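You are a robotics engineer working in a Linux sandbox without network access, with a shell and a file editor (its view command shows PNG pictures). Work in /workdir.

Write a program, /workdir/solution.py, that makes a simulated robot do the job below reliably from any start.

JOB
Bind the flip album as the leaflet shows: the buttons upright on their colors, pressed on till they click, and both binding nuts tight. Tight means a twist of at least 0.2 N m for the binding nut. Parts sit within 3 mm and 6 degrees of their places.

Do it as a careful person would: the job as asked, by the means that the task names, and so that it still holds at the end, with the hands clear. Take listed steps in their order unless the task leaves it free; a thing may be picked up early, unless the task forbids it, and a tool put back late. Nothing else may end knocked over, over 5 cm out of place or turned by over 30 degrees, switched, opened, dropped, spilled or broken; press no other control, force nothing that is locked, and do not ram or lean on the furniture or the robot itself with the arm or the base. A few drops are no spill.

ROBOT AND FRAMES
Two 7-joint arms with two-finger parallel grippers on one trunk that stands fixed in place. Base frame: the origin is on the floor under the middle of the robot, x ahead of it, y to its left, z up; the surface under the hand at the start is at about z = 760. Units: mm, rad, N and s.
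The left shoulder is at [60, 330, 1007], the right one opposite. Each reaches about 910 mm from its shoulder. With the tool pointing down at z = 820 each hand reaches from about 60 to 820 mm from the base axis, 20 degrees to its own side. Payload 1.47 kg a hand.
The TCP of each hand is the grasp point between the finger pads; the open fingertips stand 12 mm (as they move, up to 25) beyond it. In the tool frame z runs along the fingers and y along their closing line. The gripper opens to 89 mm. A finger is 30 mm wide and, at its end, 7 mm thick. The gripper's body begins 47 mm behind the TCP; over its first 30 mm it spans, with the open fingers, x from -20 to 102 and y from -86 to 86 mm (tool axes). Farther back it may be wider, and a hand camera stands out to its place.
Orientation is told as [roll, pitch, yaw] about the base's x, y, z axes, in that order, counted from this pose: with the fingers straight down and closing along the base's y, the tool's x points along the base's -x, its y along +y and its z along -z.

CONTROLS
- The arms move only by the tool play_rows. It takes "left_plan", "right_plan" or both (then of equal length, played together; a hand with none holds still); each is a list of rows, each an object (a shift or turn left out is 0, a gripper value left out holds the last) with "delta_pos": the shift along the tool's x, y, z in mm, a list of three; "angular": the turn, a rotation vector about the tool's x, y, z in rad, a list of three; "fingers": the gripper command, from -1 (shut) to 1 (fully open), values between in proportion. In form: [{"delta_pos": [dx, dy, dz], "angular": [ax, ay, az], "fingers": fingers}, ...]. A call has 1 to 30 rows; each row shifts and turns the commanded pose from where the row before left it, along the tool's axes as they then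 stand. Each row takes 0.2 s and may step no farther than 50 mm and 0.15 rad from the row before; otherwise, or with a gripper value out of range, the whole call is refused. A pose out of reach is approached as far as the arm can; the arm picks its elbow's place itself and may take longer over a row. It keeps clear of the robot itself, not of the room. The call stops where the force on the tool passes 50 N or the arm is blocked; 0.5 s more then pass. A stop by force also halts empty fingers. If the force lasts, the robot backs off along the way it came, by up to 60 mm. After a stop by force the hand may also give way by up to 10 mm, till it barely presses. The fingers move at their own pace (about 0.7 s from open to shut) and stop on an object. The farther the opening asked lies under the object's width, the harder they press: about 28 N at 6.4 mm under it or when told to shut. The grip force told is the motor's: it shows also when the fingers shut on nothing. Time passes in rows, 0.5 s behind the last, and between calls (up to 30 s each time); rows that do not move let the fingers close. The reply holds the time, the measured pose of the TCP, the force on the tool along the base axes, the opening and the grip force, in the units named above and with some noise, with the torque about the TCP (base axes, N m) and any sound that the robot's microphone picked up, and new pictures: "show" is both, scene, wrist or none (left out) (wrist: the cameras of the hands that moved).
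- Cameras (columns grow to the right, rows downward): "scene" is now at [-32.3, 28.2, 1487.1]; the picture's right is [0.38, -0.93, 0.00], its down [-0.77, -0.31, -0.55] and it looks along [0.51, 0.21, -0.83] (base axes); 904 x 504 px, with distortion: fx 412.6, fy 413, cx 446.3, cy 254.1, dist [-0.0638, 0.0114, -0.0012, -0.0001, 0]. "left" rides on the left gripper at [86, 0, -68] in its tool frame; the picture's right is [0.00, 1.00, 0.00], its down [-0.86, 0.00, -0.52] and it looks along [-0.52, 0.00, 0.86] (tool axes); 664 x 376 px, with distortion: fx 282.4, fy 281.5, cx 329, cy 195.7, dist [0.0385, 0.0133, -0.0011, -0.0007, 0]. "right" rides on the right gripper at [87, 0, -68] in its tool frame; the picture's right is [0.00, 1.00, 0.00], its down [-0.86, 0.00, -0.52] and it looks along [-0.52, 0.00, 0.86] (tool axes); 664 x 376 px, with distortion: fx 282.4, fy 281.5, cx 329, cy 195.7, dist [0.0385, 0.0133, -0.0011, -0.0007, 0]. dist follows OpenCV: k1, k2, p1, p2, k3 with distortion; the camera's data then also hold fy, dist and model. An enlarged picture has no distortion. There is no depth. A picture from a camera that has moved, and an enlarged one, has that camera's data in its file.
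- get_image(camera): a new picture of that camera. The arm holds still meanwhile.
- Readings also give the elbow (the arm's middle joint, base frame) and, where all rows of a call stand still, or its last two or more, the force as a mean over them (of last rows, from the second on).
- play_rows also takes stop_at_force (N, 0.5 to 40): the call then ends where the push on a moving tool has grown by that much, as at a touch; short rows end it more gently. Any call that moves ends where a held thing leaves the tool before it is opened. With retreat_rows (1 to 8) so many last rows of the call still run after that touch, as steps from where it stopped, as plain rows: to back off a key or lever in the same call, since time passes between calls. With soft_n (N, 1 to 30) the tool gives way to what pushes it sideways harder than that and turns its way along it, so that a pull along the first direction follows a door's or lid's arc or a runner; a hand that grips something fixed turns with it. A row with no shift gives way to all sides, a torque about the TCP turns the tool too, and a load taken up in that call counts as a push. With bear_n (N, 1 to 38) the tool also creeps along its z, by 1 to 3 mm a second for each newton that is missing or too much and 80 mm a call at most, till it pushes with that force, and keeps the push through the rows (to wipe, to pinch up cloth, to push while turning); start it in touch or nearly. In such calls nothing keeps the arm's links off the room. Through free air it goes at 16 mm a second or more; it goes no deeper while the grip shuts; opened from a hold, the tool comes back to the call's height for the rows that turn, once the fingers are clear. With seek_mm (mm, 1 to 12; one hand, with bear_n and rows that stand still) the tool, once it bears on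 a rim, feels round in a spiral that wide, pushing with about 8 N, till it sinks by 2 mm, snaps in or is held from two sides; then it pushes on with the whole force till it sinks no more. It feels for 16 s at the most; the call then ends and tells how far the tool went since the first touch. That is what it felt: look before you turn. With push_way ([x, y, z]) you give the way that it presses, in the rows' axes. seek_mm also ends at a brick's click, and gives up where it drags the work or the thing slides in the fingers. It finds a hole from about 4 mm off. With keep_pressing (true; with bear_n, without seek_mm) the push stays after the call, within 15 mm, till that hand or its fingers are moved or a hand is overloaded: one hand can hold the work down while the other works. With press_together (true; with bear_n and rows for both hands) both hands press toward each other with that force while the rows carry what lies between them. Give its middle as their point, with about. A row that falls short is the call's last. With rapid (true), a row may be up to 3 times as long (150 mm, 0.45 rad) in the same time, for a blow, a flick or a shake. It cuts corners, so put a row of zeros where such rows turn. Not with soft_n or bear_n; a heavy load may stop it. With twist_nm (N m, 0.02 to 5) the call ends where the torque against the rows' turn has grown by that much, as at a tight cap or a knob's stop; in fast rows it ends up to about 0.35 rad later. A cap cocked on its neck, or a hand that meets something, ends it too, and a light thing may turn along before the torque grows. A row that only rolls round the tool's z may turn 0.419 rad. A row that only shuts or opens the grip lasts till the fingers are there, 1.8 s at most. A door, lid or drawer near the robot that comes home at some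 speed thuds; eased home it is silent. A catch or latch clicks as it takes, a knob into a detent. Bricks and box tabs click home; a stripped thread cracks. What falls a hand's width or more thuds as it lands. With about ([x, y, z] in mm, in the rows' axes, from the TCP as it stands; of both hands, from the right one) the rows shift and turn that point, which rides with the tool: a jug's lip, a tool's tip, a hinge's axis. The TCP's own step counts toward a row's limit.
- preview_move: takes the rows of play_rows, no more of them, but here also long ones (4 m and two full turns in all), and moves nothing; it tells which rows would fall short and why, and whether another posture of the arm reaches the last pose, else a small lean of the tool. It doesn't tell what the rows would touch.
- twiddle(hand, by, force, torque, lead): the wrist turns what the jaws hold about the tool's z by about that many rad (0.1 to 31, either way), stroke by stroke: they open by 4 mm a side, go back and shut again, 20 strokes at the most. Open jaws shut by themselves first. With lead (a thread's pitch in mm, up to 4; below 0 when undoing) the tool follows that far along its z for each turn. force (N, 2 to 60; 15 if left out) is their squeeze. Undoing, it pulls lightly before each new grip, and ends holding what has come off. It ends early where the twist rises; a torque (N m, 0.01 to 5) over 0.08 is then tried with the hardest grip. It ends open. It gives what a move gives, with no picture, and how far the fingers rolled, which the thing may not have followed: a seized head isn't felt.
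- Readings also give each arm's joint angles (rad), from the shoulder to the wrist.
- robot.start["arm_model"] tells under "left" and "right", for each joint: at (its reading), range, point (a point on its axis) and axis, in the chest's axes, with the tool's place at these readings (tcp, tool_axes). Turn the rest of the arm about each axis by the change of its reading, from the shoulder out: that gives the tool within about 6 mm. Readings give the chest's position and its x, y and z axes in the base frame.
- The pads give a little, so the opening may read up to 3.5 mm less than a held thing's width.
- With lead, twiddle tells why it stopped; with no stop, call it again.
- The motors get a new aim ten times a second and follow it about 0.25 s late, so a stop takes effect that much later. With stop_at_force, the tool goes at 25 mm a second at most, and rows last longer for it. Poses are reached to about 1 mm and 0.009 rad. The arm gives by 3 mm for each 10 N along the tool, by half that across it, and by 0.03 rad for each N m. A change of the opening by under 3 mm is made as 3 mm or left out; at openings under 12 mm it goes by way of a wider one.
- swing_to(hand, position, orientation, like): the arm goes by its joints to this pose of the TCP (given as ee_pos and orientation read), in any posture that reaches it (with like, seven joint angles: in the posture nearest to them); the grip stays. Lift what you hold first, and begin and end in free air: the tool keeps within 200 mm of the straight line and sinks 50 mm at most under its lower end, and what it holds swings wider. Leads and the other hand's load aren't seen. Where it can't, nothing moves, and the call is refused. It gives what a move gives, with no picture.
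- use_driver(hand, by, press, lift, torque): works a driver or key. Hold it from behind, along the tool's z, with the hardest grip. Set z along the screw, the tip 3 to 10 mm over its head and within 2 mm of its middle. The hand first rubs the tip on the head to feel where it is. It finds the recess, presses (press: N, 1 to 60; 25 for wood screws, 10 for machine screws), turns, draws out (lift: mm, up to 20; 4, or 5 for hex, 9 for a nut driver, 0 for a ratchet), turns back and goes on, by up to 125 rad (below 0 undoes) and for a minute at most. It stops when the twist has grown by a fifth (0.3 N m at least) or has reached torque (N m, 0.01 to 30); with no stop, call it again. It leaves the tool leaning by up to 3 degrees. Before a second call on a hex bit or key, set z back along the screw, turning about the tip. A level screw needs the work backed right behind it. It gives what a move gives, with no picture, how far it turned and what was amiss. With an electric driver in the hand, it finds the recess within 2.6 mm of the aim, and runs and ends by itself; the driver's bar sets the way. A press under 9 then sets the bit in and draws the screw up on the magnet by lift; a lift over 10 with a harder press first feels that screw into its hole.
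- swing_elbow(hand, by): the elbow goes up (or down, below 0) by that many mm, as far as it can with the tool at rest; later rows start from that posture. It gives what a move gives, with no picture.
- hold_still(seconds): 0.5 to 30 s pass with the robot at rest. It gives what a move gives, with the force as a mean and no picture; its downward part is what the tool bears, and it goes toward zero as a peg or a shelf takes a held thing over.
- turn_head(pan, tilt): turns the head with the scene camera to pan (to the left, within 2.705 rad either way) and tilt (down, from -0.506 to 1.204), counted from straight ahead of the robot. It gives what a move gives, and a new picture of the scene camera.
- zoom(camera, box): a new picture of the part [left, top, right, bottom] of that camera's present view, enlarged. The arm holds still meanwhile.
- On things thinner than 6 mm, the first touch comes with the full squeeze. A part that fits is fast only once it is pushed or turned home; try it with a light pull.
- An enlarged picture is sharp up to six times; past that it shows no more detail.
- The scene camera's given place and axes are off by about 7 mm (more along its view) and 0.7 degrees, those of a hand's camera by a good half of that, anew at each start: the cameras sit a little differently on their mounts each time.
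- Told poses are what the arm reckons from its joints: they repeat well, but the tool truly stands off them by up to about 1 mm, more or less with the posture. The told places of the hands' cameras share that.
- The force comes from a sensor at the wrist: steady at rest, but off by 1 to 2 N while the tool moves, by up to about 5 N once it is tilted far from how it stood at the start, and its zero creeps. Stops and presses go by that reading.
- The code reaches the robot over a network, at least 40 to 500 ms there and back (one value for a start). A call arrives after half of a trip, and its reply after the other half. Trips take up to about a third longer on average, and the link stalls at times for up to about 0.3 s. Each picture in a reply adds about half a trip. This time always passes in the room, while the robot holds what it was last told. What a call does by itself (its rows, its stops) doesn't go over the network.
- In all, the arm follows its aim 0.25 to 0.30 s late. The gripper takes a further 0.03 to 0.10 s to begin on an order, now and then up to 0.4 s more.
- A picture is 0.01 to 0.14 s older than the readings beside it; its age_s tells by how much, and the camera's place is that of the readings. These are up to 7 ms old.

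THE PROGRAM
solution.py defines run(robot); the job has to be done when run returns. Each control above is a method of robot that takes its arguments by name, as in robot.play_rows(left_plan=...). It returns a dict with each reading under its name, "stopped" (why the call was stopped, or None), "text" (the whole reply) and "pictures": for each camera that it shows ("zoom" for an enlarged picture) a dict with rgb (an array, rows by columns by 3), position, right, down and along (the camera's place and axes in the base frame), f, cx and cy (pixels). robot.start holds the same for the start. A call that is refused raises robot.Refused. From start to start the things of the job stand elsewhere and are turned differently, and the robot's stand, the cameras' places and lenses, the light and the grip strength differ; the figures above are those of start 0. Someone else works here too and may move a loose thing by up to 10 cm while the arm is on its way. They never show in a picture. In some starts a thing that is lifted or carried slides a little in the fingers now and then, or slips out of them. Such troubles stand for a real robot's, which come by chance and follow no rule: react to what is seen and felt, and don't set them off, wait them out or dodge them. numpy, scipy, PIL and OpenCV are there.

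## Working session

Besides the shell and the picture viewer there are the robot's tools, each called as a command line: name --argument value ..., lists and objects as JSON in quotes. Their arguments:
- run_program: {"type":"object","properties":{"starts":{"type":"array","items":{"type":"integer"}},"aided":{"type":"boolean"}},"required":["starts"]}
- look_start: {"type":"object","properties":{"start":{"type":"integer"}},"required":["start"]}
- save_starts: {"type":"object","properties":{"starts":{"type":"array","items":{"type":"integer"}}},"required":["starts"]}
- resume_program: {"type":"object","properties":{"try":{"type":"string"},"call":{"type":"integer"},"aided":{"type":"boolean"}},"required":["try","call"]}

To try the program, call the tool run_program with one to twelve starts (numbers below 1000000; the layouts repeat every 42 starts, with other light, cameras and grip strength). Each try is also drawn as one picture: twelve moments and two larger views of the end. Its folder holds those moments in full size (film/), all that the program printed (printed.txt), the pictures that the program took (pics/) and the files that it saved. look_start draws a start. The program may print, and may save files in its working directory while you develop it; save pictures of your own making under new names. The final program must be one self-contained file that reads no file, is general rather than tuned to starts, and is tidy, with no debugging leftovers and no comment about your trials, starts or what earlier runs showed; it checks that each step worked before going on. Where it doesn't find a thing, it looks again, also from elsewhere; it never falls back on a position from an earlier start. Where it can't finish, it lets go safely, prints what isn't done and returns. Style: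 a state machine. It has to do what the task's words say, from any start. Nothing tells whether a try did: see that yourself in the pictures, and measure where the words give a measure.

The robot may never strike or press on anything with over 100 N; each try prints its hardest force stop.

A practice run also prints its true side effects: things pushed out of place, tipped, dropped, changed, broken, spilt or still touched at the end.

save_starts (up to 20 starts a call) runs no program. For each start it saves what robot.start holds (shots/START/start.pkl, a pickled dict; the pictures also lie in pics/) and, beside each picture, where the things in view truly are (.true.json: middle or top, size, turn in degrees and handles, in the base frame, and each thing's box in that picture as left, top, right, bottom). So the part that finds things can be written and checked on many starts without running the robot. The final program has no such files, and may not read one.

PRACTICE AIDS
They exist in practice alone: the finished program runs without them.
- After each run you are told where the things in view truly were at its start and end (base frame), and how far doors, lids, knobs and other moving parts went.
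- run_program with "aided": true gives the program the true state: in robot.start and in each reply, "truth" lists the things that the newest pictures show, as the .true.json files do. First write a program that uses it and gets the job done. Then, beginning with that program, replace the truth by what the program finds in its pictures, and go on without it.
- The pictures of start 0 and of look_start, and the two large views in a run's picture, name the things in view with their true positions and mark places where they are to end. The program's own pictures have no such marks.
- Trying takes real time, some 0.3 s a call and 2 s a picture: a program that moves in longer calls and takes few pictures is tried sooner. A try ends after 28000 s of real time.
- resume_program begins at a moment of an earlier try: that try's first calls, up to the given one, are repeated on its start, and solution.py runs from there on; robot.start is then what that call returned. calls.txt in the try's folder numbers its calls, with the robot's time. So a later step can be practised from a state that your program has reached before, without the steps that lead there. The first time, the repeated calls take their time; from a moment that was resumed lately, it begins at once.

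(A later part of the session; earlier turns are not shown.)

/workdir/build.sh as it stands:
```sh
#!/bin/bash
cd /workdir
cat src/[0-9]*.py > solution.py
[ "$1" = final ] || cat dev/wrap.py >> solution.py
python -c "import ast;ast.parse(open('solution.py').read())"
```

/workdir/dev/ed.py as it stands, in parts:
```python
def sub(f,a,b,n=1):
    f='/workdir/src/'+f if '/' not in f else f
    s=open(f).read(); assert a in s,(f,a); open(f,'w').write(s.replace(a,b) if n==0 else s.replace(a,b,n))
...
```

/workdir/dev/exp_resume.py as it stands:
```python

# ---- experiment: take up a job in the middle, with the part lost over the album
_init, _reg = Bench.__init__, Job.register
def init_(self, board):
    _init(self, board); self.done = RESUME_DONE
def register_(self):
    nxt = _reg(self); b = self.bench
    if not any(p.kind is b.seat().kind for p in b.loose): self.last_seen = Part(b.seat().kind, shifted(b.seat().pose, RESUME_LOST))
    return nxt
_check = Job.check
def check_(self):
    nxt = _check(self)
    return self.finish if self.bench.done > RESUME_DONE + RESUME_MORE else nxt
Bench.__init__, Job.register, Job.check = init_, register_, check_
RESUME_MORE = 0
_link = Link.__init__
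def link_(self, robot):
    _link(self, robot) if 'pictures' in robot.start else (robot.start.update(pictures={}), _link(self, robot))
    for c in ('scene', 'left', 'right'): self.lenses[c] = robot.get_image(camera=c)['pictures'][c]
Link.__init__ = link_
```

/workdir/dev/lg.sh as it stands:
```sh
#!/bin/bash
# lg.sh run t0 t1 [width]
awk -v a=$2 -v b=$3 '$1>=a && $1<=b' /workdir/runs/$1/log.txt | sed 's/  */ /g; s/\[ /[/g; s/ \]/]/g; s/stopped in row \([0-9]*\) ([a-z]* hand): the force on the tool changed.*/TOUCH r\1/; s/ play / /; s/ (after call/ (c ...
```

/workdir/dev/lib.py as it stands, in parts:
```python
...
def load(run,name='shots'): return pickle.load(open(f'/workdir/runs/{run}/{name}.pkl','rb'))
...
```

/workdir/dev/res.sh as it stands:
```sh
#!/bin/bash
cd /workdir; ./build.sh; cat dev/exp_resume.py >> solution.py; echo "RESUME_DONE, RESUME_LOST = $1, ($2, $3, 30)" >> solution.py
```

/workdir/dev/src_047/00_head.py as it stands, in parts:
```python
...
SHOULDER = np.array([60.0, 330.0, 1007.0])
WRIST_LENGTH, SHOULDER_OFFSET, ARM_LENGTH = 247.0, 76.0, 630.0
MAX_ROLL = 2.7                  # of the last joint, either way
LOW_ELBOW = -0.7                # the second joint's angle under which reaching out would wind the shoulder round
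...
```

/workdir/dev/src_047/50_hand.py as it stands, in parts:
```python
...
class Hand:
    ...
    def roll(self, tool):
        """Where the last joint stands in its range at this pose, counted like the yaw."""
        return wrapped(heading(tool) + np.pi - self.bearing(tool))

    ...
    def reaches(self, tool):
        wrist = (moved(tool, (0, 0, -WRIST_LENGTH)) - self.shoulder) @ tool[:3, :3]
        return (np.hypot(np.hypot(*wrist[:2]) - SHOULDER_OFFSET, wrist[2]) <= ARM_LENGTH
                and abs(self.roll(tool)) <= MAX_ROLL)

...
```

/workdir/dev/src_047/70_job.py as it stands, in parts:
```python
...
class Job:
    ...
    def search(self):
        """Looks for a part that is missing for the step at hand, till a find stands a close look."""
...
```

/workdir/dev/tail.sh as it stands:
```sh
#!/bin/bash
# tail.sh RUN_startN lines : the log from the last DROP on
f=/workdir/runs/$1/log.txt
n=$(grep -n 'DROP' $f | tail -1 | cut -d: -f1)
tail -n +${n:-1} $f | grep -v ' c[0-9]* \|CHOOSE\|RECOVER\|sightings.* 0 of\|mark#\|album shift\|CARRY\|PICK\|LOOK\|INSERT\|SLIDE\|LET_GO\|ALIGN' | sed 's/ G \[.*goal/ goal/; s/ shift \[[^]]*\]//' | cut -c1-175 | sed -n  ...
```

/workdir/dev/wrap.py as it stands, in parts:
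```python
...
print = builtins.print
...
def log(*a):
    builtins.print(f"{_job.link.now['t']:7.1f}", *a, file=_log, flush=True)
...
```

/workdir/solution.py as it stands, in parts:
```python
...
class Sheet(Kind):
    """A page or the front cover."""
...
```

```bash
cd /workdir; dev/tail.sh 049_start45 1,70p
```

```text
  253.3 SURVEY step -1 (after call 0)
  260.0    sightings#0 12 of 13 missing ['washer']
  260.0        pumpkin button 0.99 [  43.15 -136.89    8.75] yaw -41.0 lean [-1.5  0.7] tilt 2
  260.0        nut 0.82 [81.71 -0.18 18.68] yaw 4.3 lean [0.3 0.9] tilt 1
  260.0        nut 0.81 [122.3  136.78  14.49] yaw 6.2 lean [1.5 0.4] tilt 2
  260.0        cat button 0.89 [127.97  21.83   2.77] yaw 78.6 lean [-0.  21.3] tilt 21
  260.0        bat button 0.87 [81.39 41.61  8.45] yaw 146.8 lean [-0.4  1.9] tilt 2
  260.0        washer 0.67 [-74.82  33.5    2.53] yaw 0.0 lean [-4.4 -2.4] tilt 5
  260.0        ghost button 0.78 [ 126.87 -141.69    1.44] yaw -151.0 lean [-0.5 34.1] tilt 34
  260.0 REGISTER step 5 (after call 9)
  284.7    measure#4 cream page 0.55 turn [ 1.96  2.85 -0.49] [423.87 230.28 793.89] yaw -0.3 lean [2.  2.8] | err [-0.02  0.21 -3.02] true yaw -90.0 tilt 0
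  284.7 !! SETBACK the album does not show clearly
  284.7 REGISTER step 5 (after call 18)
  288.2    measure#5 cream page 0.63 turn [ 1.11 -0.18 -0.35] [424.14 229.47 795.87] yaw -0.2 lean [ 1.1 -0.2] | err [ 0.13 -0.57 -1.03] true yaw -90.0 tilt 0
  288.2 !! SETBACK the album does not show clearly
  288.2 REGISTER step 5 (after call 20)
  291.6    measure#6 cream page 0.55 turn [ 0.79 -0.7  -0.4 ] [424.57 229.46 796.94] yaw -0.2 lean [ 0.8 -0.7] | err [ 0.54 -0.56  0.04] true yaw -90.0 tilt 0
  291.6 !! SETBACK the album does not show clearly
  291.6 REGISTER step 5 (after call 22)
  295.0    measure#7 cream page 0.52 turn [-0.49 10.7  -0.44] [424.35 230.07 796.27] yaw -0.3 lean [-0.5 10.7] | err [ 0.74  0.09 -0.66] true yaw -90.0 tilt 0
  295.0 !! SETBACK the album does not show clearly
  295.0 REGISTER step 5 (after call 24)
  297.9    measure#8 cream page 0.51 turn [-2.61 -4.08 -0.55] [435.62 230.95 792.29] yaw -0.4 lean [-2.6 -4.1] | err [11.47  1.04 -4.61] true yaw -90.0 tilt 0
  297.9 !! SETBACK the album does not show clearly
  297.9 REGISTER step 5 (after call 26)
  307.5    measure#9 cream page 0.53 turn [-0.77  8.79 -1.64] [434.81 229.84 793.82] yaw -1.5 lean [-0.7  8.8] | err [11.13 -0.14 -3.1 ] true yaw -90.0 tilt 0
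  307.5 !! SETBACK the album does not show clearly
  307.5 REGISTER step 5 (after call 29)
  310.9    measure#10 cream page 0.51 turn [ 1.5   1.21 -0.27] [424.19 230.25 794.78] yaw -0.1 lean [1.5 1.2] | err [ 0.24  0.2  -2.12] true yaw -90.0 tilt 0
  310.9 !! SETBACK the album does not show clearly
  310.9 REGISTER step 5 (after call 31)
  314.2    measure#11 cream page 0.58 turn [ 1.36 -1.12 -0.18] [424.04 229.95 795.5 ] yaw -0.0 lean [ 1.4 -1.1] | err [-0.  -0.1 -1.4] true yaw -90.0 tilt 0
  314.2 !! SETBACK the album does not show clearly
  314.2 REGISTER step 5 (after call 33)
  317.5    measure#12 cream page 0.62 turn [ 0.19  0.62 -0.17] [427.9  229.85 796.4 ] yaw -0.0 lean [0.2 0.6] | err [ 3.92 -0.16 -0.5 ] true yaw -90.0 tilt 0
  317.5 !! SETBACK the album does not show clearly
  317.5 REGISTER step 5 (after call 35)
  320.8    measure#13 cream page 0.48 turn [-0.22 -0.29 -1.5 ] [423.33 230.22 796.92] yaw -1.4 lean [-0.2 -0.3] | err [-0.68  0.23  0.02] true yaw -90.0 tilt 0
  320.8 !! SETBACK the album does not show clearly
  320.8 REGISTER step 5 (after call 37)
  324.1    measure#14 cream page 0.48 turn [1.14 1.32 0.11] [424.71 229.42 797.45] yaw 0.3 lean [1.1 1.3] | err [ 0.76 -0.62  0.55] true yaw -90.0 tilt 0
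  324.1 !! SETBACK the album does not show clearly
  324.1 REGISTER step 5 (after call 39)
  333.8    measure#15 cream page 0.47 turn [ 0.44  6.58 -1.44] [434.44 229.3  794.38] yaw -1.3 lean [0.5 6.6] | err [10.68 -0.72 -2.54] true yaw -90.0 tilt 0
  333.8 !! SETBACK the album does not show clearly
  333.8 REGISTER step 5 (after call 42)
  336.8    measure#16 cream page 0.56 turn [ 1.38 -0.51 -0.04] [424.57 230.2  795.32] yaw 0.1 lean [ 1.4 -0.5] | err [ 0.55  0.15 -1.58] true yaw -90.0 tilt 0
  336.8 !! SETBACK the album does not show clearly
  336.8 REGISTER step 5 (after call 44)
  340.1    measure#17 cream page 0.57 turn [ 3.13 -9.28 -0.24] [424.52 230.33 797.53] yaw -0.1 lean [ 3.1 -9.3] | err [0.18 0.22 0.6 ] true yaw -90.0 tilt 0
  340.1 !! SETBACK the album does not show clearly
  340.1 REGISTER step 5 (after call 46)
  343.6    measure#18 cream page 0.60 turn [ 0.29  1.06 -0.14] [427.99 230.   796.47] yaw 0.0 lean [0.3 1.1] | err [ 4.02 -0.01 -0.43] true yaw -90.0 tilt 0
  343.6 !! SETBACK the album does not show clearly
  343.6 GIVE_UP step 5 (after call 48)
  349.6 END 5
```

View /workdir/runs/049_start45/film.png

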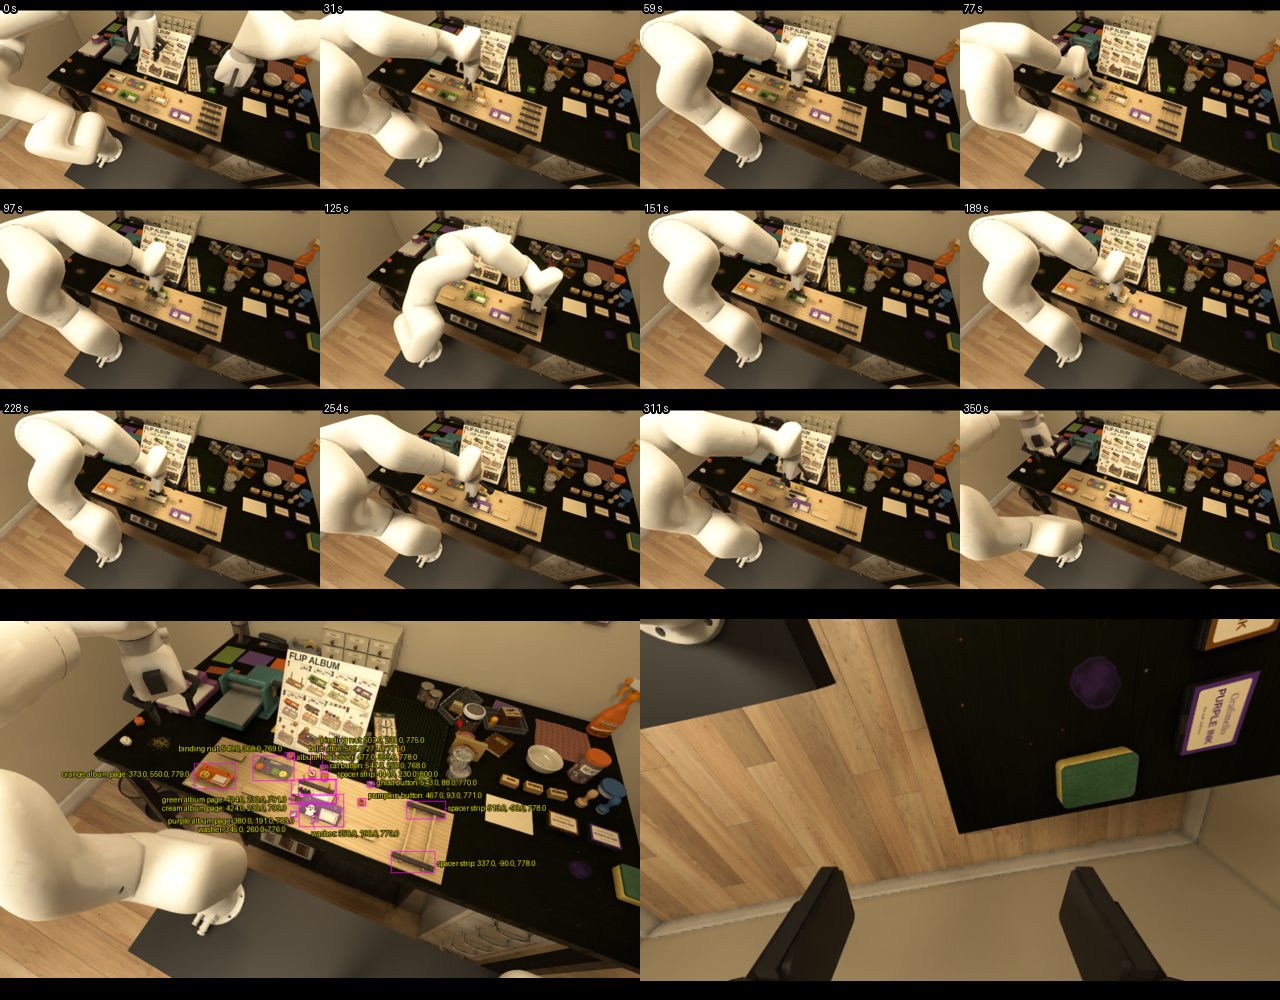

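```bash
cd /workdir; python - <<'E'
s=open('dev/exp_resume.py').read()
s=s.replace("    nxt = _reg(self); b = self.bench\n","    Sheet.least_score = 0.45\n    try: nxt = _reg(self)\n    finally: del Sheet.least_score\n    b = self.bench\n")
open('dev/exp_resume.py','w').write(s)
E
dev/res.sh 5 -40 -30; tail -1 solution.py
```

```text
RESUME_DONE, RESUME_LOST = 5, (-40, -30, 30)
```

resume_program --try "044_start45" --call 148 --aided true

```text
start 45: the program ran to its end; ended at 378 s after 60 calls; force stops 0; side effects: none; picture: runs/050_start45/film.png
truly, at the start (base frame, mm): spacer strip middle [337.0, -90.0, 778.0], turned -90.0 degrees; green album page middle [373.0, 395.0, 779.0], turned -90.0 degrees; spacer strip middle [381.0, -90.0, 778.0], turned -90.0 degrees; cream album page middle [477.0, 550.0, 779.0], turned -90.0 degrees; spacer strip middle [425.0, -90.0, 778.0], turned -90.0 degrees; purple album page middle [373.0, 65.0, 779.0], turned -90.0 degrees; spacer strip middle [469.0, -90.0, 778.0], turned -90.0 degrees; orange album page middle [373.0, 550.0, 779.0], turned -90.0 degrees; spacer strip middle [513.0, -90.0, 778.0], turned -90.0 degrees; album front cover middle [477.0, 395.0, 778.0], turned -90.0 degrees; washer middle [345.0, 260.0, 776.0], turned -90.0 degrees; washer middle [345.0, 200.0, 776.0], turned -90.0 degrees; pumpkin button middle [467.0, 93.0, 771.0], turned -131.0 degrees; ghost button middle [543.0, 88.0, 770.0], turned 115.0 degrees; cat button middle [547.0, 250.0, 768.0], turned -12.0 degrees; bat button middle [505.0, 271.0, 771.0], turned 57.0 degrees
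truly, at the end (base frame, mm): spacer strip middle [337.0, -90.0, 778.0], turned -90.0 degrees; green album page middle [424.0, 230.0, 791.0], turned -90.0 degrees; spacer strip middle [445.0, 231.0, 800.0], turned -89.0 degrees; cream album page middle [425.0, 230.0, 799.0], turned -89.0 degrees; purple album page middle [384.0, 394.0, 779.0], turned -90.0 degrees; orange album page middle [373.0, 550.0, 779.0], turned -90.0 degrees; spacer strip middle [513.0, -90.0, 778.0], turned -90.0 degrees; album front cover middle [477.0, 395.0, 778.0], turned -90.0 degrees; washer middle [345.0, 260.0, 776.0], turned -90.0 degrees; washer middle [352.0, 198.0, 774.0], turned -99.0 degrees; pumpkin button middle [467.0, 93.0, 771.0], turned -131.0 degrees; ghost button middle [543.0, 88.0, 770.0], turned 115.0 degrees; cat button middle [547.0, 250.0, 768.0], turned -12.0 degrees; bat button middle [505.0, 271.0, 771.0], turned 57.0 degrees; binding nut middle [549.0, 368.0, 769.0], turned -130.0 degrees; binding nut middle [507.0, 230.0, 775.0], turned -90.0 degrees
truly, parts that move: pack flap turns from 0 (shut) to 90 (open) degrees: -0 at the start, -0 to -0 on the way, -0 at the end
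Not done: purple page, spacer, orange page, spacer, front cover, pumpkin button, ghost button, cat button, bat button, washer, washer, nut, nut
```

```bash
cd /workdir; dev/tail.sh 050_start45 10,90p
```

```text
  260.0 REGISTER step 5 (after call 9)
  283.8    measure#4 cream page 0.56 turn [ 1.43 -3.54  0.01] [424.42 229.99 796.02] yaw 0.2 lean [ 1.4 -3.5] | err [ 0.29 -0.06 -0.89] true yaw -90.0 tilt 0
  283.8    plan purple page left BIND gap 12 w 41.2 goal [424.41 229.87 804.2 ] yaw 0.2 lean [0. 0.] cpu 0.2
  288.1    measure#5 purple page 0.31 tilt 6 [404.34 185.23 779.61] yaw -0.1 lean [-2.2  5.1] | err [24.53 -5.69 -7.3 ] true yaw -90.0 tilt 43
  292.3    measure#6 purple page 0.34 tilt 3 [378.58 191.53 775.42] yaw 0.0 lean [-0.7  2.7] | err [ -1.32   0.56 -11.48] true yaw -90.0 tilt 43
  292.3 !! SETBACK the purple page is not where it was seen
  292.3 SEARCH step 5 (after call 22)
  294.7    fallen#9 purple page 0.68 [381.86 191.02 785.78] yaw -0.4 lean [ -0.7 -39.8] | err [ 0.52  0.04 -1.6 ] true yaw -90.0 tilt 43
  320.1    measure#10 purple page 0.84 tilt 42 [382.23 191.24 786.8 ] yaw -0.2 lean [ -0.5 -41.8] | err [ 0.83  0.25 -0.63] true yaw -90.0 tilt 43
  320.1    plan purple page left BIND gap 12 w 21.2 goal [424.41 229.87 804.2 ] yaw 0.2 lean [0. 0.] cpu 0.0
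  344.1 !! SETBACK the left arm fell short
  346.1 !! SETBACK the left arm does not get to its place of rest
  347.3 !! SETBACK the left arm does not get to its place of rest
  348.5 !! SETBACK the left arm does not get to its place of rest
  349.6 !! SETBACK the left arm does not get to its place of rest
  350.8 !! SETBACK the left arm does not get to its place of rest
  351.9 !! SETBACK the left arm does not get to its place of rest
  353.1 !! SETBACK the left arm does not get to its place of rest
  354.3 !! SETBACK the left arm does not get to its place of rest
  355.5 !! SETBACK the left arm does not get to its place of rest
  356.6 !! SETBACK the left arm does not get to its place of rest
  357.8 !! SETBACK the left arm does not get to its place of rest
  359.0 !! SETBACK the left arm does not get to its place of rest
  360.1 !! SETBACK the left arm does not get to its place of rest
  360.1 GIVE_UP step 5 (after call 49)
  360.1 UNLOAD step 5 (after call 49)
  364.5 SET_DOWN step 5 (after call 50)
  377.9 END 5
```

```bash
cd /workdir; dev/lg.sh 050_start45 292 349 260 | cut -c1-260
```

```text
 292.3 c21 l 14 [392.2 173.2 892.2] [-0. 0. -1.49] F [-0.2 0. -0.4] w 70.3 0.1 q [-0.1 -0.3 0.5 2.5 0.2 0.9 2.] 
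 292.3 measure#6 purple page 0.34 shift [-12.15 -1.74 -1.38] tilt 3 [378.58 191.53 775.42] yaw 0.0 lean [-0.7 2.7] | err [-1.32 0.56 -11.48] true yaw -90.0 tilt 43
 292.3 !! SETBACK the purple page is not where it was seen
 292.3 RECOVER step 5 (c 22)
 292.3 SEARCH step 5 (c 22)
 294.7 c23 l 5 [390.7 173.2 955.5] [-0. 0. -1.57] F [0. 0.2 -0.8] w 70.3 0.1 
 294.7 sightings#7 0 of 2 missing ['purple page']
 294.7 fallen#9 purple page 0.68 shift [-8.25 -2.25 9.19] [381.86 191.02 785.78] yaw -0.4 lean [-0.7 -39.8] | err [0.52 0.04 -1.6] true yaw -90.0 tilt 43
 318.6 c25 l 30 [401. 194.4 921.6] [-0. 0. 0.66] F [-0.7 0.1 -0.5] w 70.3 0.0 q [0.5 -0.3 -0.1 2.5 -0. 1. -2.1] 
 320.1 c26 l 4 [402.6 196.7 917.4] [-0. -0. 0.24] F [-0.5 0.2 -0.7] w 70.3 0.1 
 320.1 measure#10 purple page 0.84 shift [0.3 -0.83 -2.54] tilt 42 [382.23 191.24 786.8] yaw -0.2 lean [-0.5 -41.8] | err [0.83 0.25 -0.63] true yaw -90.0 tilt 43
 320.1 CHOOSE step 5 (c 27)
 320.1 plan purple page left BIND gap 12 w 21.2 G [-9. -23.79 26.6] yaw -90.0 lean [4.6 0.] tool [357.2 167.52 802.2] yaw -88.5 lean [4.6 -41.7] goal [424.41 229.87 804.2] yaw 0.2 lean [0. 0.] cpu 0.0
 320.1 PICK step 5 (c 27)
 328.7 c28 l 30 [353. 175. 847.4] [0.26 0.5 -2.54] F [-0.5 -0.4 -0.5] w 33.3 0.0 q [0.3 -0.4 0.2 3. -1. 0.3 2.] 
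 332.6 c29 l 10 [338.8 169.7 838.5] [0.72 0.09 -1.57] F [-0.6 -0.1 -0.2] w 33.3 0.0 
 335.5 c30 l 10 3.0 [343.1 168.9 816.2] [0.73 0.05 -1.53] F [-0.4 -0.1 -0.4] w 33.3 0.0 
 338.0 c31 l 9 3.0 [349.2 167.9 809.7] [0.73 0.05 -1.53] F [-0.6 -0.4 0.2] w 33.3 0.1 
 340.4 c32 l 8 3.0 [358.3 167.4 800.] [0.73 0.05 -1.52] F [-0.4 -0.1 0.2] w 33.3 0.0 TOUCH r8
 341.6 c33 l 1 [358.2 167.3 800.2] [0.73 0.05 -1.53] F [-0.4 0. 0.4] w 24.1 24.3 
 342.9 c34 l 3 [350.6 166.8 808.8] [0.73 0.05 -1.52] F [0.4 -0.2 -0.1] w 24.1 24.4 
 342.9 CARRY step 5 (c 34)
 344.1 c35 l 8 [351.1 168.2 825.6] [0.73 0.05 -1.52] F [-0.4 -0.1 -0.1] w 24.1 24.8 
 344.1 !! SETBACK the left arm fell short
 344.1 RECOVER step 5 (c 35)
 345.1 c36 l 1 [351.8 169.5 832.1] [0.73 0.06 -1.53] F [-0.4 0. -0.9] w 24.1 24.1 
 346.1 c37 l 20 [351.9 169.8 838.3] [0.74 0.05 -1.54] F [-0.2 0.6 -0.8] w 24.1 24.5 q [2. -2. -1.6 3.1 -2.5 2.2 3.1] 
 346.1 !! SETBACK the left arm does not get to its place of rest
 346.1 RECOVER step 5 (c 37)
 347.3 c38 l 20 [353.8 171.7 849.9] [0.73 0.05 -1.54] F [-0.4 0. 0.] w 24.1 24.3 q [2. -2. -1.5 3.1 -2.4 2.2 3.1] 
 347.3 !! SETBACK the left arm does not get to its place of rest
 347.3 RECOVER step 5 (c 38)
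 348.5 c39 l 19 [354.6 173.3 861.2] [0.74 0.05 -1.55] F [-0.7 -0.3 -0.2] w 24.1 24.7 q [2. -2. -1.4 3.1 -2.3 2.2 3.1] 
 348.5 !! SETBACK the left arm does not get to its place of rest
 348.5 RECOVER step 5 (c 39)
```

```bash
cd /workdir; ls shots | head -3; python - <<'E'
import pickle,glob,numpy as np
from scipy.spatial.transform import Rotation as R
s=pickle.load(open(sorted(glob.glob('shots/*/start.pkl'))[0],'rb'))
m=s['arm_model']['left']
for j in m['joints'] if 'joints' in m else m: print(j)
print(m.keys() if isinstance(m,dict) else '')
E
```

```text
0
1
10
at
range
point
axis
slides
tcp
tool_axes
dict_keys(['at', 'range', 'point', 'axis', 'slides', 'tcp', 'tool_axes'])
```

```bash
cd /workdir; python - <<'E'
import re,glob,numpy as np
from scipy.spatial.transform import Rotation as R
rows=[]
for f in glob.glob('runs/0[34]*/log.txt'):
    for l in open(f):
        m=re.search(r' play ([lr]) \d+\s+\S*\s*\[([^\]]*)\] \[([^\]]*)\].*q \[([^\]]*)\]',l)
        if m:
            p=np.array(m[2].split(),float);o=np.array(m[3].split(),float);q=np.array(m[4].split(),float)
            z=R.from_euler('xyz',o).apply([0,0,-1]); w=p-247*z-np.array([60,330 if m[1]=='l' else -330,1007])
            rows.append((np.linalg.norm(w),*q,np.arccos(-z[2]),f))
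rows.sort(key=lambda r:r[0])
print(len(rows))
for r in rows[:40]: print(np.round(r[:-1],2),r[-1])
d=np.array([r[0] for r in rows]);print(np.percentile(d,[0.1,1,5,20]))
E
```

```text
4106
[153.67   0.6   -0.2   -0.3    3.1   -3.1    0.9    3.1    1.12] runs/035_start0/log.txt
[ 1.9974e+02  2.0000e-01 -1.0000e-01  0.0000e+00  2.9000e+00  2.5000e+00
  8.0000e-01 -2.9000e+00  1.0700e+00] runs/035_start2/log.txt
[205.93   0.6   -0.4   -0.     3.    -1.6    0.3    0.4    0.65] runs/041_start45/log.txt
[ 2.3383e+02  3.0000e-01 -5.0000e-01 -3.0000e-01  3.0000e+00 -7.0000e-01
  1.0000e-01 -2.2000e+00  6.1000e-01] runs/039_start50/log.txt
[236.94   1.    -0.9   -1.1    2.9   -1.5    0.6   -1.5    0.6 ] runs/039_start50/log.txt
[262.3   1.5   1.   -0.7   2.7   0.4  -1.3   0.7   1.2] runs/035_start15/log.txt
[ 2.6312e+02  8.0000e-01  8.0000e-01 -1.0000e-01  2.7000e+00  4.0000e-01
 -1.4000e+00  2.0000e-01  1.2000e+00] runs/035_start15/log.txt
[ 2.7815e+02 -4.0000e-01 -8.0000e-01  1.0000e-01  2.9000e+00  1.0000e-01
  1.1000e+00 -4.0000e-01  0.0000e+00] runs/040_start45/log.txt
[ 2.8089e+02  1.0000e-01 -4.0000e-01 -2.0000e-01  2.9000e+00 -1.0000e-01
  4.0000e-01 -1.5000e+00  1.5000e-01] runs/041_start45/log.txt
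[282.91   0.7   -1.1   -0.8    2.8   -0.8    0.9   -0.6    0.41] runs/039_start50/log.txt
[ 2.9085e+02  1.0000e-01 -3.0000e-01 -3.0000e-01  2.9000e+00 -1.0000e-01
  2.0000e-01 -1.6000e+00  2.8000e-01] runs/043_start9/log.txt
[ 2.9111e+02  1.7000e+00 -1.0000e-01 -1.6000e+00  2.4000e+00 -3.0000e+00
 -2.0000e-01  2.7000e+00  5.9000e-01] runs/035_start0/log.txt
[292.85   0.6   -0.7   -0.3    2.8   -0.3    1.     0.3    0.  ] runs/039_start51/log.txt
[ 2.9555e+02  7.0000e-01 -3.0000e-01 -2.0000e-01  2.9000e+00 -1.0000e-01
  6.0000e-01  3.0000e-01  0.0000e+00] runs/041_start45/log.txt
[296.2   0.5  -0.5  -0.3   2.9  -0.3   0.4  -1.9   0.4] runs/039_start50/log.txt
[298.6  -0.7  -0.6   0.    2.8   0.    0.9  -0.6   0. ] runs/040_start45/log.txt
[ 3.0056e+02 -4.0000e-01 -1.0000e-01  8.0000e-01  2.7000e+00 -1.4000e+00
  2.0000e-01  1.8000e+00  5.4000e-01] runs/048_start60/log.txt
[ 3.0328e+02 -2.0000e-01 -5.0000e-01  6.0000e-01  2.8000e+00  6.0000e-01
  5.0000e-01  1.6000e+00  3.9000e-01] runs/039_start50/log.txt
[ 3.0337e+02 -1.4000e+00  1.7000e+00  1.2000e+00  2.4000e+00 -2.9000e+00
  3.0000e-01  1.0000e+00  1.2000e+00] runs/035_start15/log.txt
[ 3.1031e+02 -6.0000e-01 -5.0000e-01 -1.0000e-01  2.8000e+00 -0.0000e+00
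  9.0000e-01 -7.0000e-01  0.0000e+00] runs/040_start45/log.txt
[ 3.1351e+02  8.0000e-01 -1.0000e-01 -4.0000e-01  2.7000e+00 -1.3000e+00
  2.0000e-01  1.3000e+00  5.2000e-01] runs/040_start7/log.txt
[ 3.1643e+02 -1.0000e-01 -1.0000e-01  5.0000e-01  5.1000e-01] runs/033_start49/log.txt
[ 3.1862e+02  1.3000e+00 -3.0000e-01 -1.0000e+00  2.8000e+00 -5.0000e-01
  6.0000e-01 -1.4000e+00  0.0000e+00] runs/039_start51/log.txt
[319.2    0.     0.    -0.     2.7   -1.1    0.     1.     0.46] runs/047_start58/log.txt
[ 3.1966e+02  3.0000e-01 -5.0000e-01  3.0000e-01  2.8000e+00  2.0000e-01
  8.0000e-01  7.0000e-01  0.0000e+00] runs/040_start51/log.txt
[ 3.1995e+02  6.0000e-01 -5.0000e-01 -1.0000e-01  2.8000e+00 -1.0000e-01
  9.0000e-01 -0.0000e+00  0.0000e+00] runs/041_start45/log.txt
[ 3.2349e+02  1.0000e-01 -5.0000e-01  3.0000e-01  2.7000e+00  2.0000e-01
  9.0000e-01  9.0000e-01  0.0000e+00] runs/039_start51/log.txt
[324.72  -0.    -0.7    0.8    0.  ] runs/033_start11/log.txt
[ 3.2501e+02 -1.1000e+00 -6.0000e-01  4.0000e-01  2.7000e+00  3.0000e-01
  9.0000e-01 -9.0000e-01  0.0000e+00] runs/040_start45/log.txt
[325.15  -0.7   -0.6    0.     2.7    0.     1.    -0.7    0.  ] runs/040_start45/log.txt
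[332.4   1.2  -0.5  -0.8   2.7  -0.5   0.9  -1.4   0. ] runs/039_start51/log.txt
[ 3.3383e+02 -9.0000e-01 -5.0000e-01  2.0000e-01  2.7000e+00  1.0000e-01
  1.0000e+00 -9.0000e-01  0.0000e+00] runs/040_start45/log.txt
[ 3.3464e+02 -0.0000e+00 -3.0000e-01  2.0000e-01  2.7000e+00  1.0000e-01
  7.0000e-01 -1.5000e+00  0.0000e+00] runs/040_start53/log.txt
[ 3.3714e+02 -3.0000e-01 -4.0000e-01 -3.0000e-01  2.7000e+00 -1.0000e-01
  8.0000e-01 -4.0000e-01  0.0000e+00] runs/044_start43/log.txt
[ 3.3798e+02  5.0000e-01 -5.0000e-01  2.0000e-01  2.7000e+00  1.0000e-01
  9.0000e-01  0.0000e+00  1.0000e-02] runs/040_start53/log.txt
[338.09   1.1   -0.6   -0.7    2.7   -0.4    1.    -1.4    0.  ] runs/039_start51/log.txt
[ 3.3838e+02  2.0000e-01 -4.0000e-01 -1.0000e-01  2.7000e+00 -1.0000e-01
  9.0000e-01 -2.6000e+00         nan] runs/043_start0/log.txt
[ 3.4006e+02  6.0000e-01 -4.0000e-01 -2.0000e-01  0.0000e+00] runs/033_start3/log.txt
[ 3.4022e+02  1.0000e-01 -3.0000e-01  2.0000e-01  2.7000e+00  1.0000e-01
  8.0000e-01 -1.4000e+00  0.0000e+00] runs/043_start3/log.txt
[ 3.403e+02  8.000e-01 -5.000e-01 -5.000e-01  2.700e+00 -3.000e-01
  9.000e-01 -1.500e+00  0.000e+00] runs/041_start45/log.txt
[239.59865383 340.62594345 394.59767798 454.44029311]<stdin>:10: RuntimeWarning: invalid value encountered in arccos
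```

```bash
cd /workdir; PYTHONPATH=dev python - <<'E'
from ed import *
sub('00_head.py',"WRIST_LENGTH, SHOULDER_OFFSET, ARM_LENGTH = 247.0, 76.0, 630.0\n","WRIST_LENGTH, SHOULDER_OFFSET = 247.0, 76.0\nFOLDED_LENGTH, ARM_LENGTH = 250.0, 630.0  # from the shoulder to the wrist\n")
sub('50_hand.py',"""        return (np.hypot(np.hypot(*wrist[:2]) - SHOULDER_OFFSET, wrist[2]) <= ARM_LENGTH
                and abs(self.roll(tool)) <= MAX_ROLL)""","""        return (np.hypot(np.hypot(*wrist[:2]) - SHOULDER_OFFSET, wrist[2]) <= ARM_LENGTH
                and np.linalg.norm(wrist) >= FOLDED_LENGTH and abs(self.roll(tool)) <= MAX_ROLL)""")
E
dev/res.sh 5 -40 -30; tail -1 solution.py
```

```text
RESUME_DONE, RESUME_LOST = 5, (-40, -30, 30)
```

resume_program --try "044_start45" --call 148 --aided true

```text
start 45: the program ran to its end; ended at 388 s after 66 calls; force stops 0; side effects: none; picture: runs/051_start45/film.png
truly, at the start (base frame, mm): spacer strip middle [337.0, -90.0, 778.0], turned -90.0 degrees; green album page middle [373.0, 395.0, 779.0], turned -90.0 degrees; spacer strip middle [381.0, -90.0, 778.0], turned -90.0 degrees; cream album page middle [477.0, 550.0, 779.0], turned -90.0 degrees; spacer strip middle [425.0, -90.0, 778.0], turned -90.0 degrees; purple album page middle [373.0, 65.0, 779.0], turned -90.0 degrees; spacer strip middle [469.0, -90.0, 778.0], turned -90.0 degrees; orange album page middle [373.0, 550.0, 779.0], turned -90.0 degrees; spacer strip middle [513.0, -90.0, 778.0], turned -90.0 degrees; album front cover middle [477.0, 395.0, 778.0], turned -90.0 degrees; washer middle [345.0, 260.0, 776.0], turned -90.0 degrees; washer middle [345.0, 200.0, 776.0], turned -90.0 degrees; pumpkin button middle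 [467.0, 93.0, 771.0], turned -131.0 degrees; ghost button middle [543.0, 88.0, 770.0], turned 115.0 degrees; cat button middle [547.0, 250.0, 768.0], turned -12.0 degrees; bat button middle [505.0, 271.0, 771.0], turned 57.0 degrees
truly, at the end (base frame, mm): spacer strip middle [337.0, -90.0, 778.0], turned -90.0 degrees; green album page middle [425.0, 230.0, 791.0], turned -90.0 degrees; spacer strip middle [446.0, 231.0, 800.0], turned -90.0 degrees; cream album page middle [426.0, 230.0, 799.0], turned -90.0 degrees; purple album page middle [426.0, 231.0, 807.0], turned -90.0 degrees; spacer strip middle [445.0, 230.0, 792.0], turned -90.0 degrees; orange album page middle [373.0, 550.0, 779.0], turned -90.0 degrees; spacer strip middle [513.0, -90.0, 778.0], turned -90.0 degrees; album front cover middle [477.0, 395.0, 778.0], turned -90.0 degrees; washer middle [345.0, 260.0, 776.0], turned -90.0 degrees; washer middle [352.0, 199.0, 773.0], turned -102.0 degrees; pumpkin button middle [467.0, 93.0, 771.0], turned -131.0 degrees; ghost button middle [543.0, 88.0, 770.0], turned 115.0 degrees; cat button middle [547.0, 250.0, 768.0], turned -12.0 degrees; bat button middle [505.0, 271.0, 771.0], turned 57.0 degrees; binding nut middle [549.0, 368.0, 769.0], turned -130.0 degrees
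truly, parts that move: pack flap turns from 0 (shut) to 90 (open) degrees: -0 at the start, -0 to -0 on the way, -0 at the end
The album is bound.
```

```bash
cd /workdir; dev/res.sh 5 -40 30; tail -1 solution.py
```

```text
RESUME_DONE, RESUME_LOST = 5, (-40, 30, 30)
```

resume_program --try "044_start54" --call 189 --aided true

```text
start 54: the program ran to its end; ended at 520 s after 51 calls; force stops 0; side effects: none; picture: runs/052_start54/film.png
truly, at the start (base frame, mm): spacer strip middle [487.0, -140.0, 778.0], turned -90.0 degrees; green album page middle [523.0, 345.0, 779.0], turned -90.0 degrees; spacer strip middle [531.0, -140.0, 778.0], turned -90.0 degrees; cream album page middle [627.0, 500.0, 779.0], turned -90.0 degrees; spacer strip middle [575.0, -140.0, 778.0], turned -90.0 degrees; purple album page middle [523.0, 15.0, 779.0], turned -90.0 degrees; spacer strip middle [619.0, -140.0, 778.0], turned -90.0 degrees; orange album page middle [523.0, 500.0, 779.0], turned -90.0 degrees; spacer strip middle [663.0, -140.0, 778.0], turned -90.0 degrees; album front cover middle [627.0, 345.0, 778.0], turned -90.0 degrees; washer middle [495.0, 210.0, 776.0], turned -90.0 degrees; washer middle [495.0, 150.0, 776.0], turned -90.0 degrees; pumpkin button middle [456.0, 15.0, 770.0], turned 104.0 degrees; ghost button middle [524.0, 113.0, 771.0], turned 122.0 degrees; cat button middle [592.0, -37.0, 771.0], turned 17.0 degrees; bat button middle [694.0, -55.0, 769.0], turned 151.0 degrees
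truly, at the end (base frame, mm): spacer strip middle [487.0, -140.0, 778.0], turned -90.0 degrees; green album page middle [575.0, 180.0, 791.0], turned -90.0 degrees; spacer strip middle [596.0, 180.0, 800.0], turned -90.0 degrees; cream album page middle [576.0, 180.0, 799.0], turned -90.0 degrees; purple album page middle [575.0, 180.0, 807.0], turned -90.0 degrees; orange album page middle [523.0, 500.0, 779.0], turned -90.0 degrees; spacer strip middle [663.0, -140.0, 778.0], turned -90.0 degrees; album front cover middle [627.0, 345.0, 778.0], turned -90.0 degrees; washer middle [494.0, 210.0, 776.0], turned -90.0 degrees; washer middle [494.0, 150.0, 776.0], turned -90.0 degrees; pumpkin button middle [456.0, 15.0, 770.0], turned 104.0 degrees; ghost button middle [524.0, 113.0, 771.0], turned 122.0 degrees; cat button middle [592.0, -37.0, 771.0], turned 17.0 degrees; bat button middle [694.0, -55.0, 769.0], turned 152.0 degrees; binding nut middle [641.0, 48.0, 775.0], turned 105.0 degrees; binding nut middle [665.0, 204.0, 775.0], turned -153.0 degrees
The album is bound.
```

```bash
cd /workdir; ./build.sh; tail -2 solution.py
```

```text
    log('END', job.bench and job.bench.done)
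    pickle.dump(_views, open('views.pkl', 'wb'))
```

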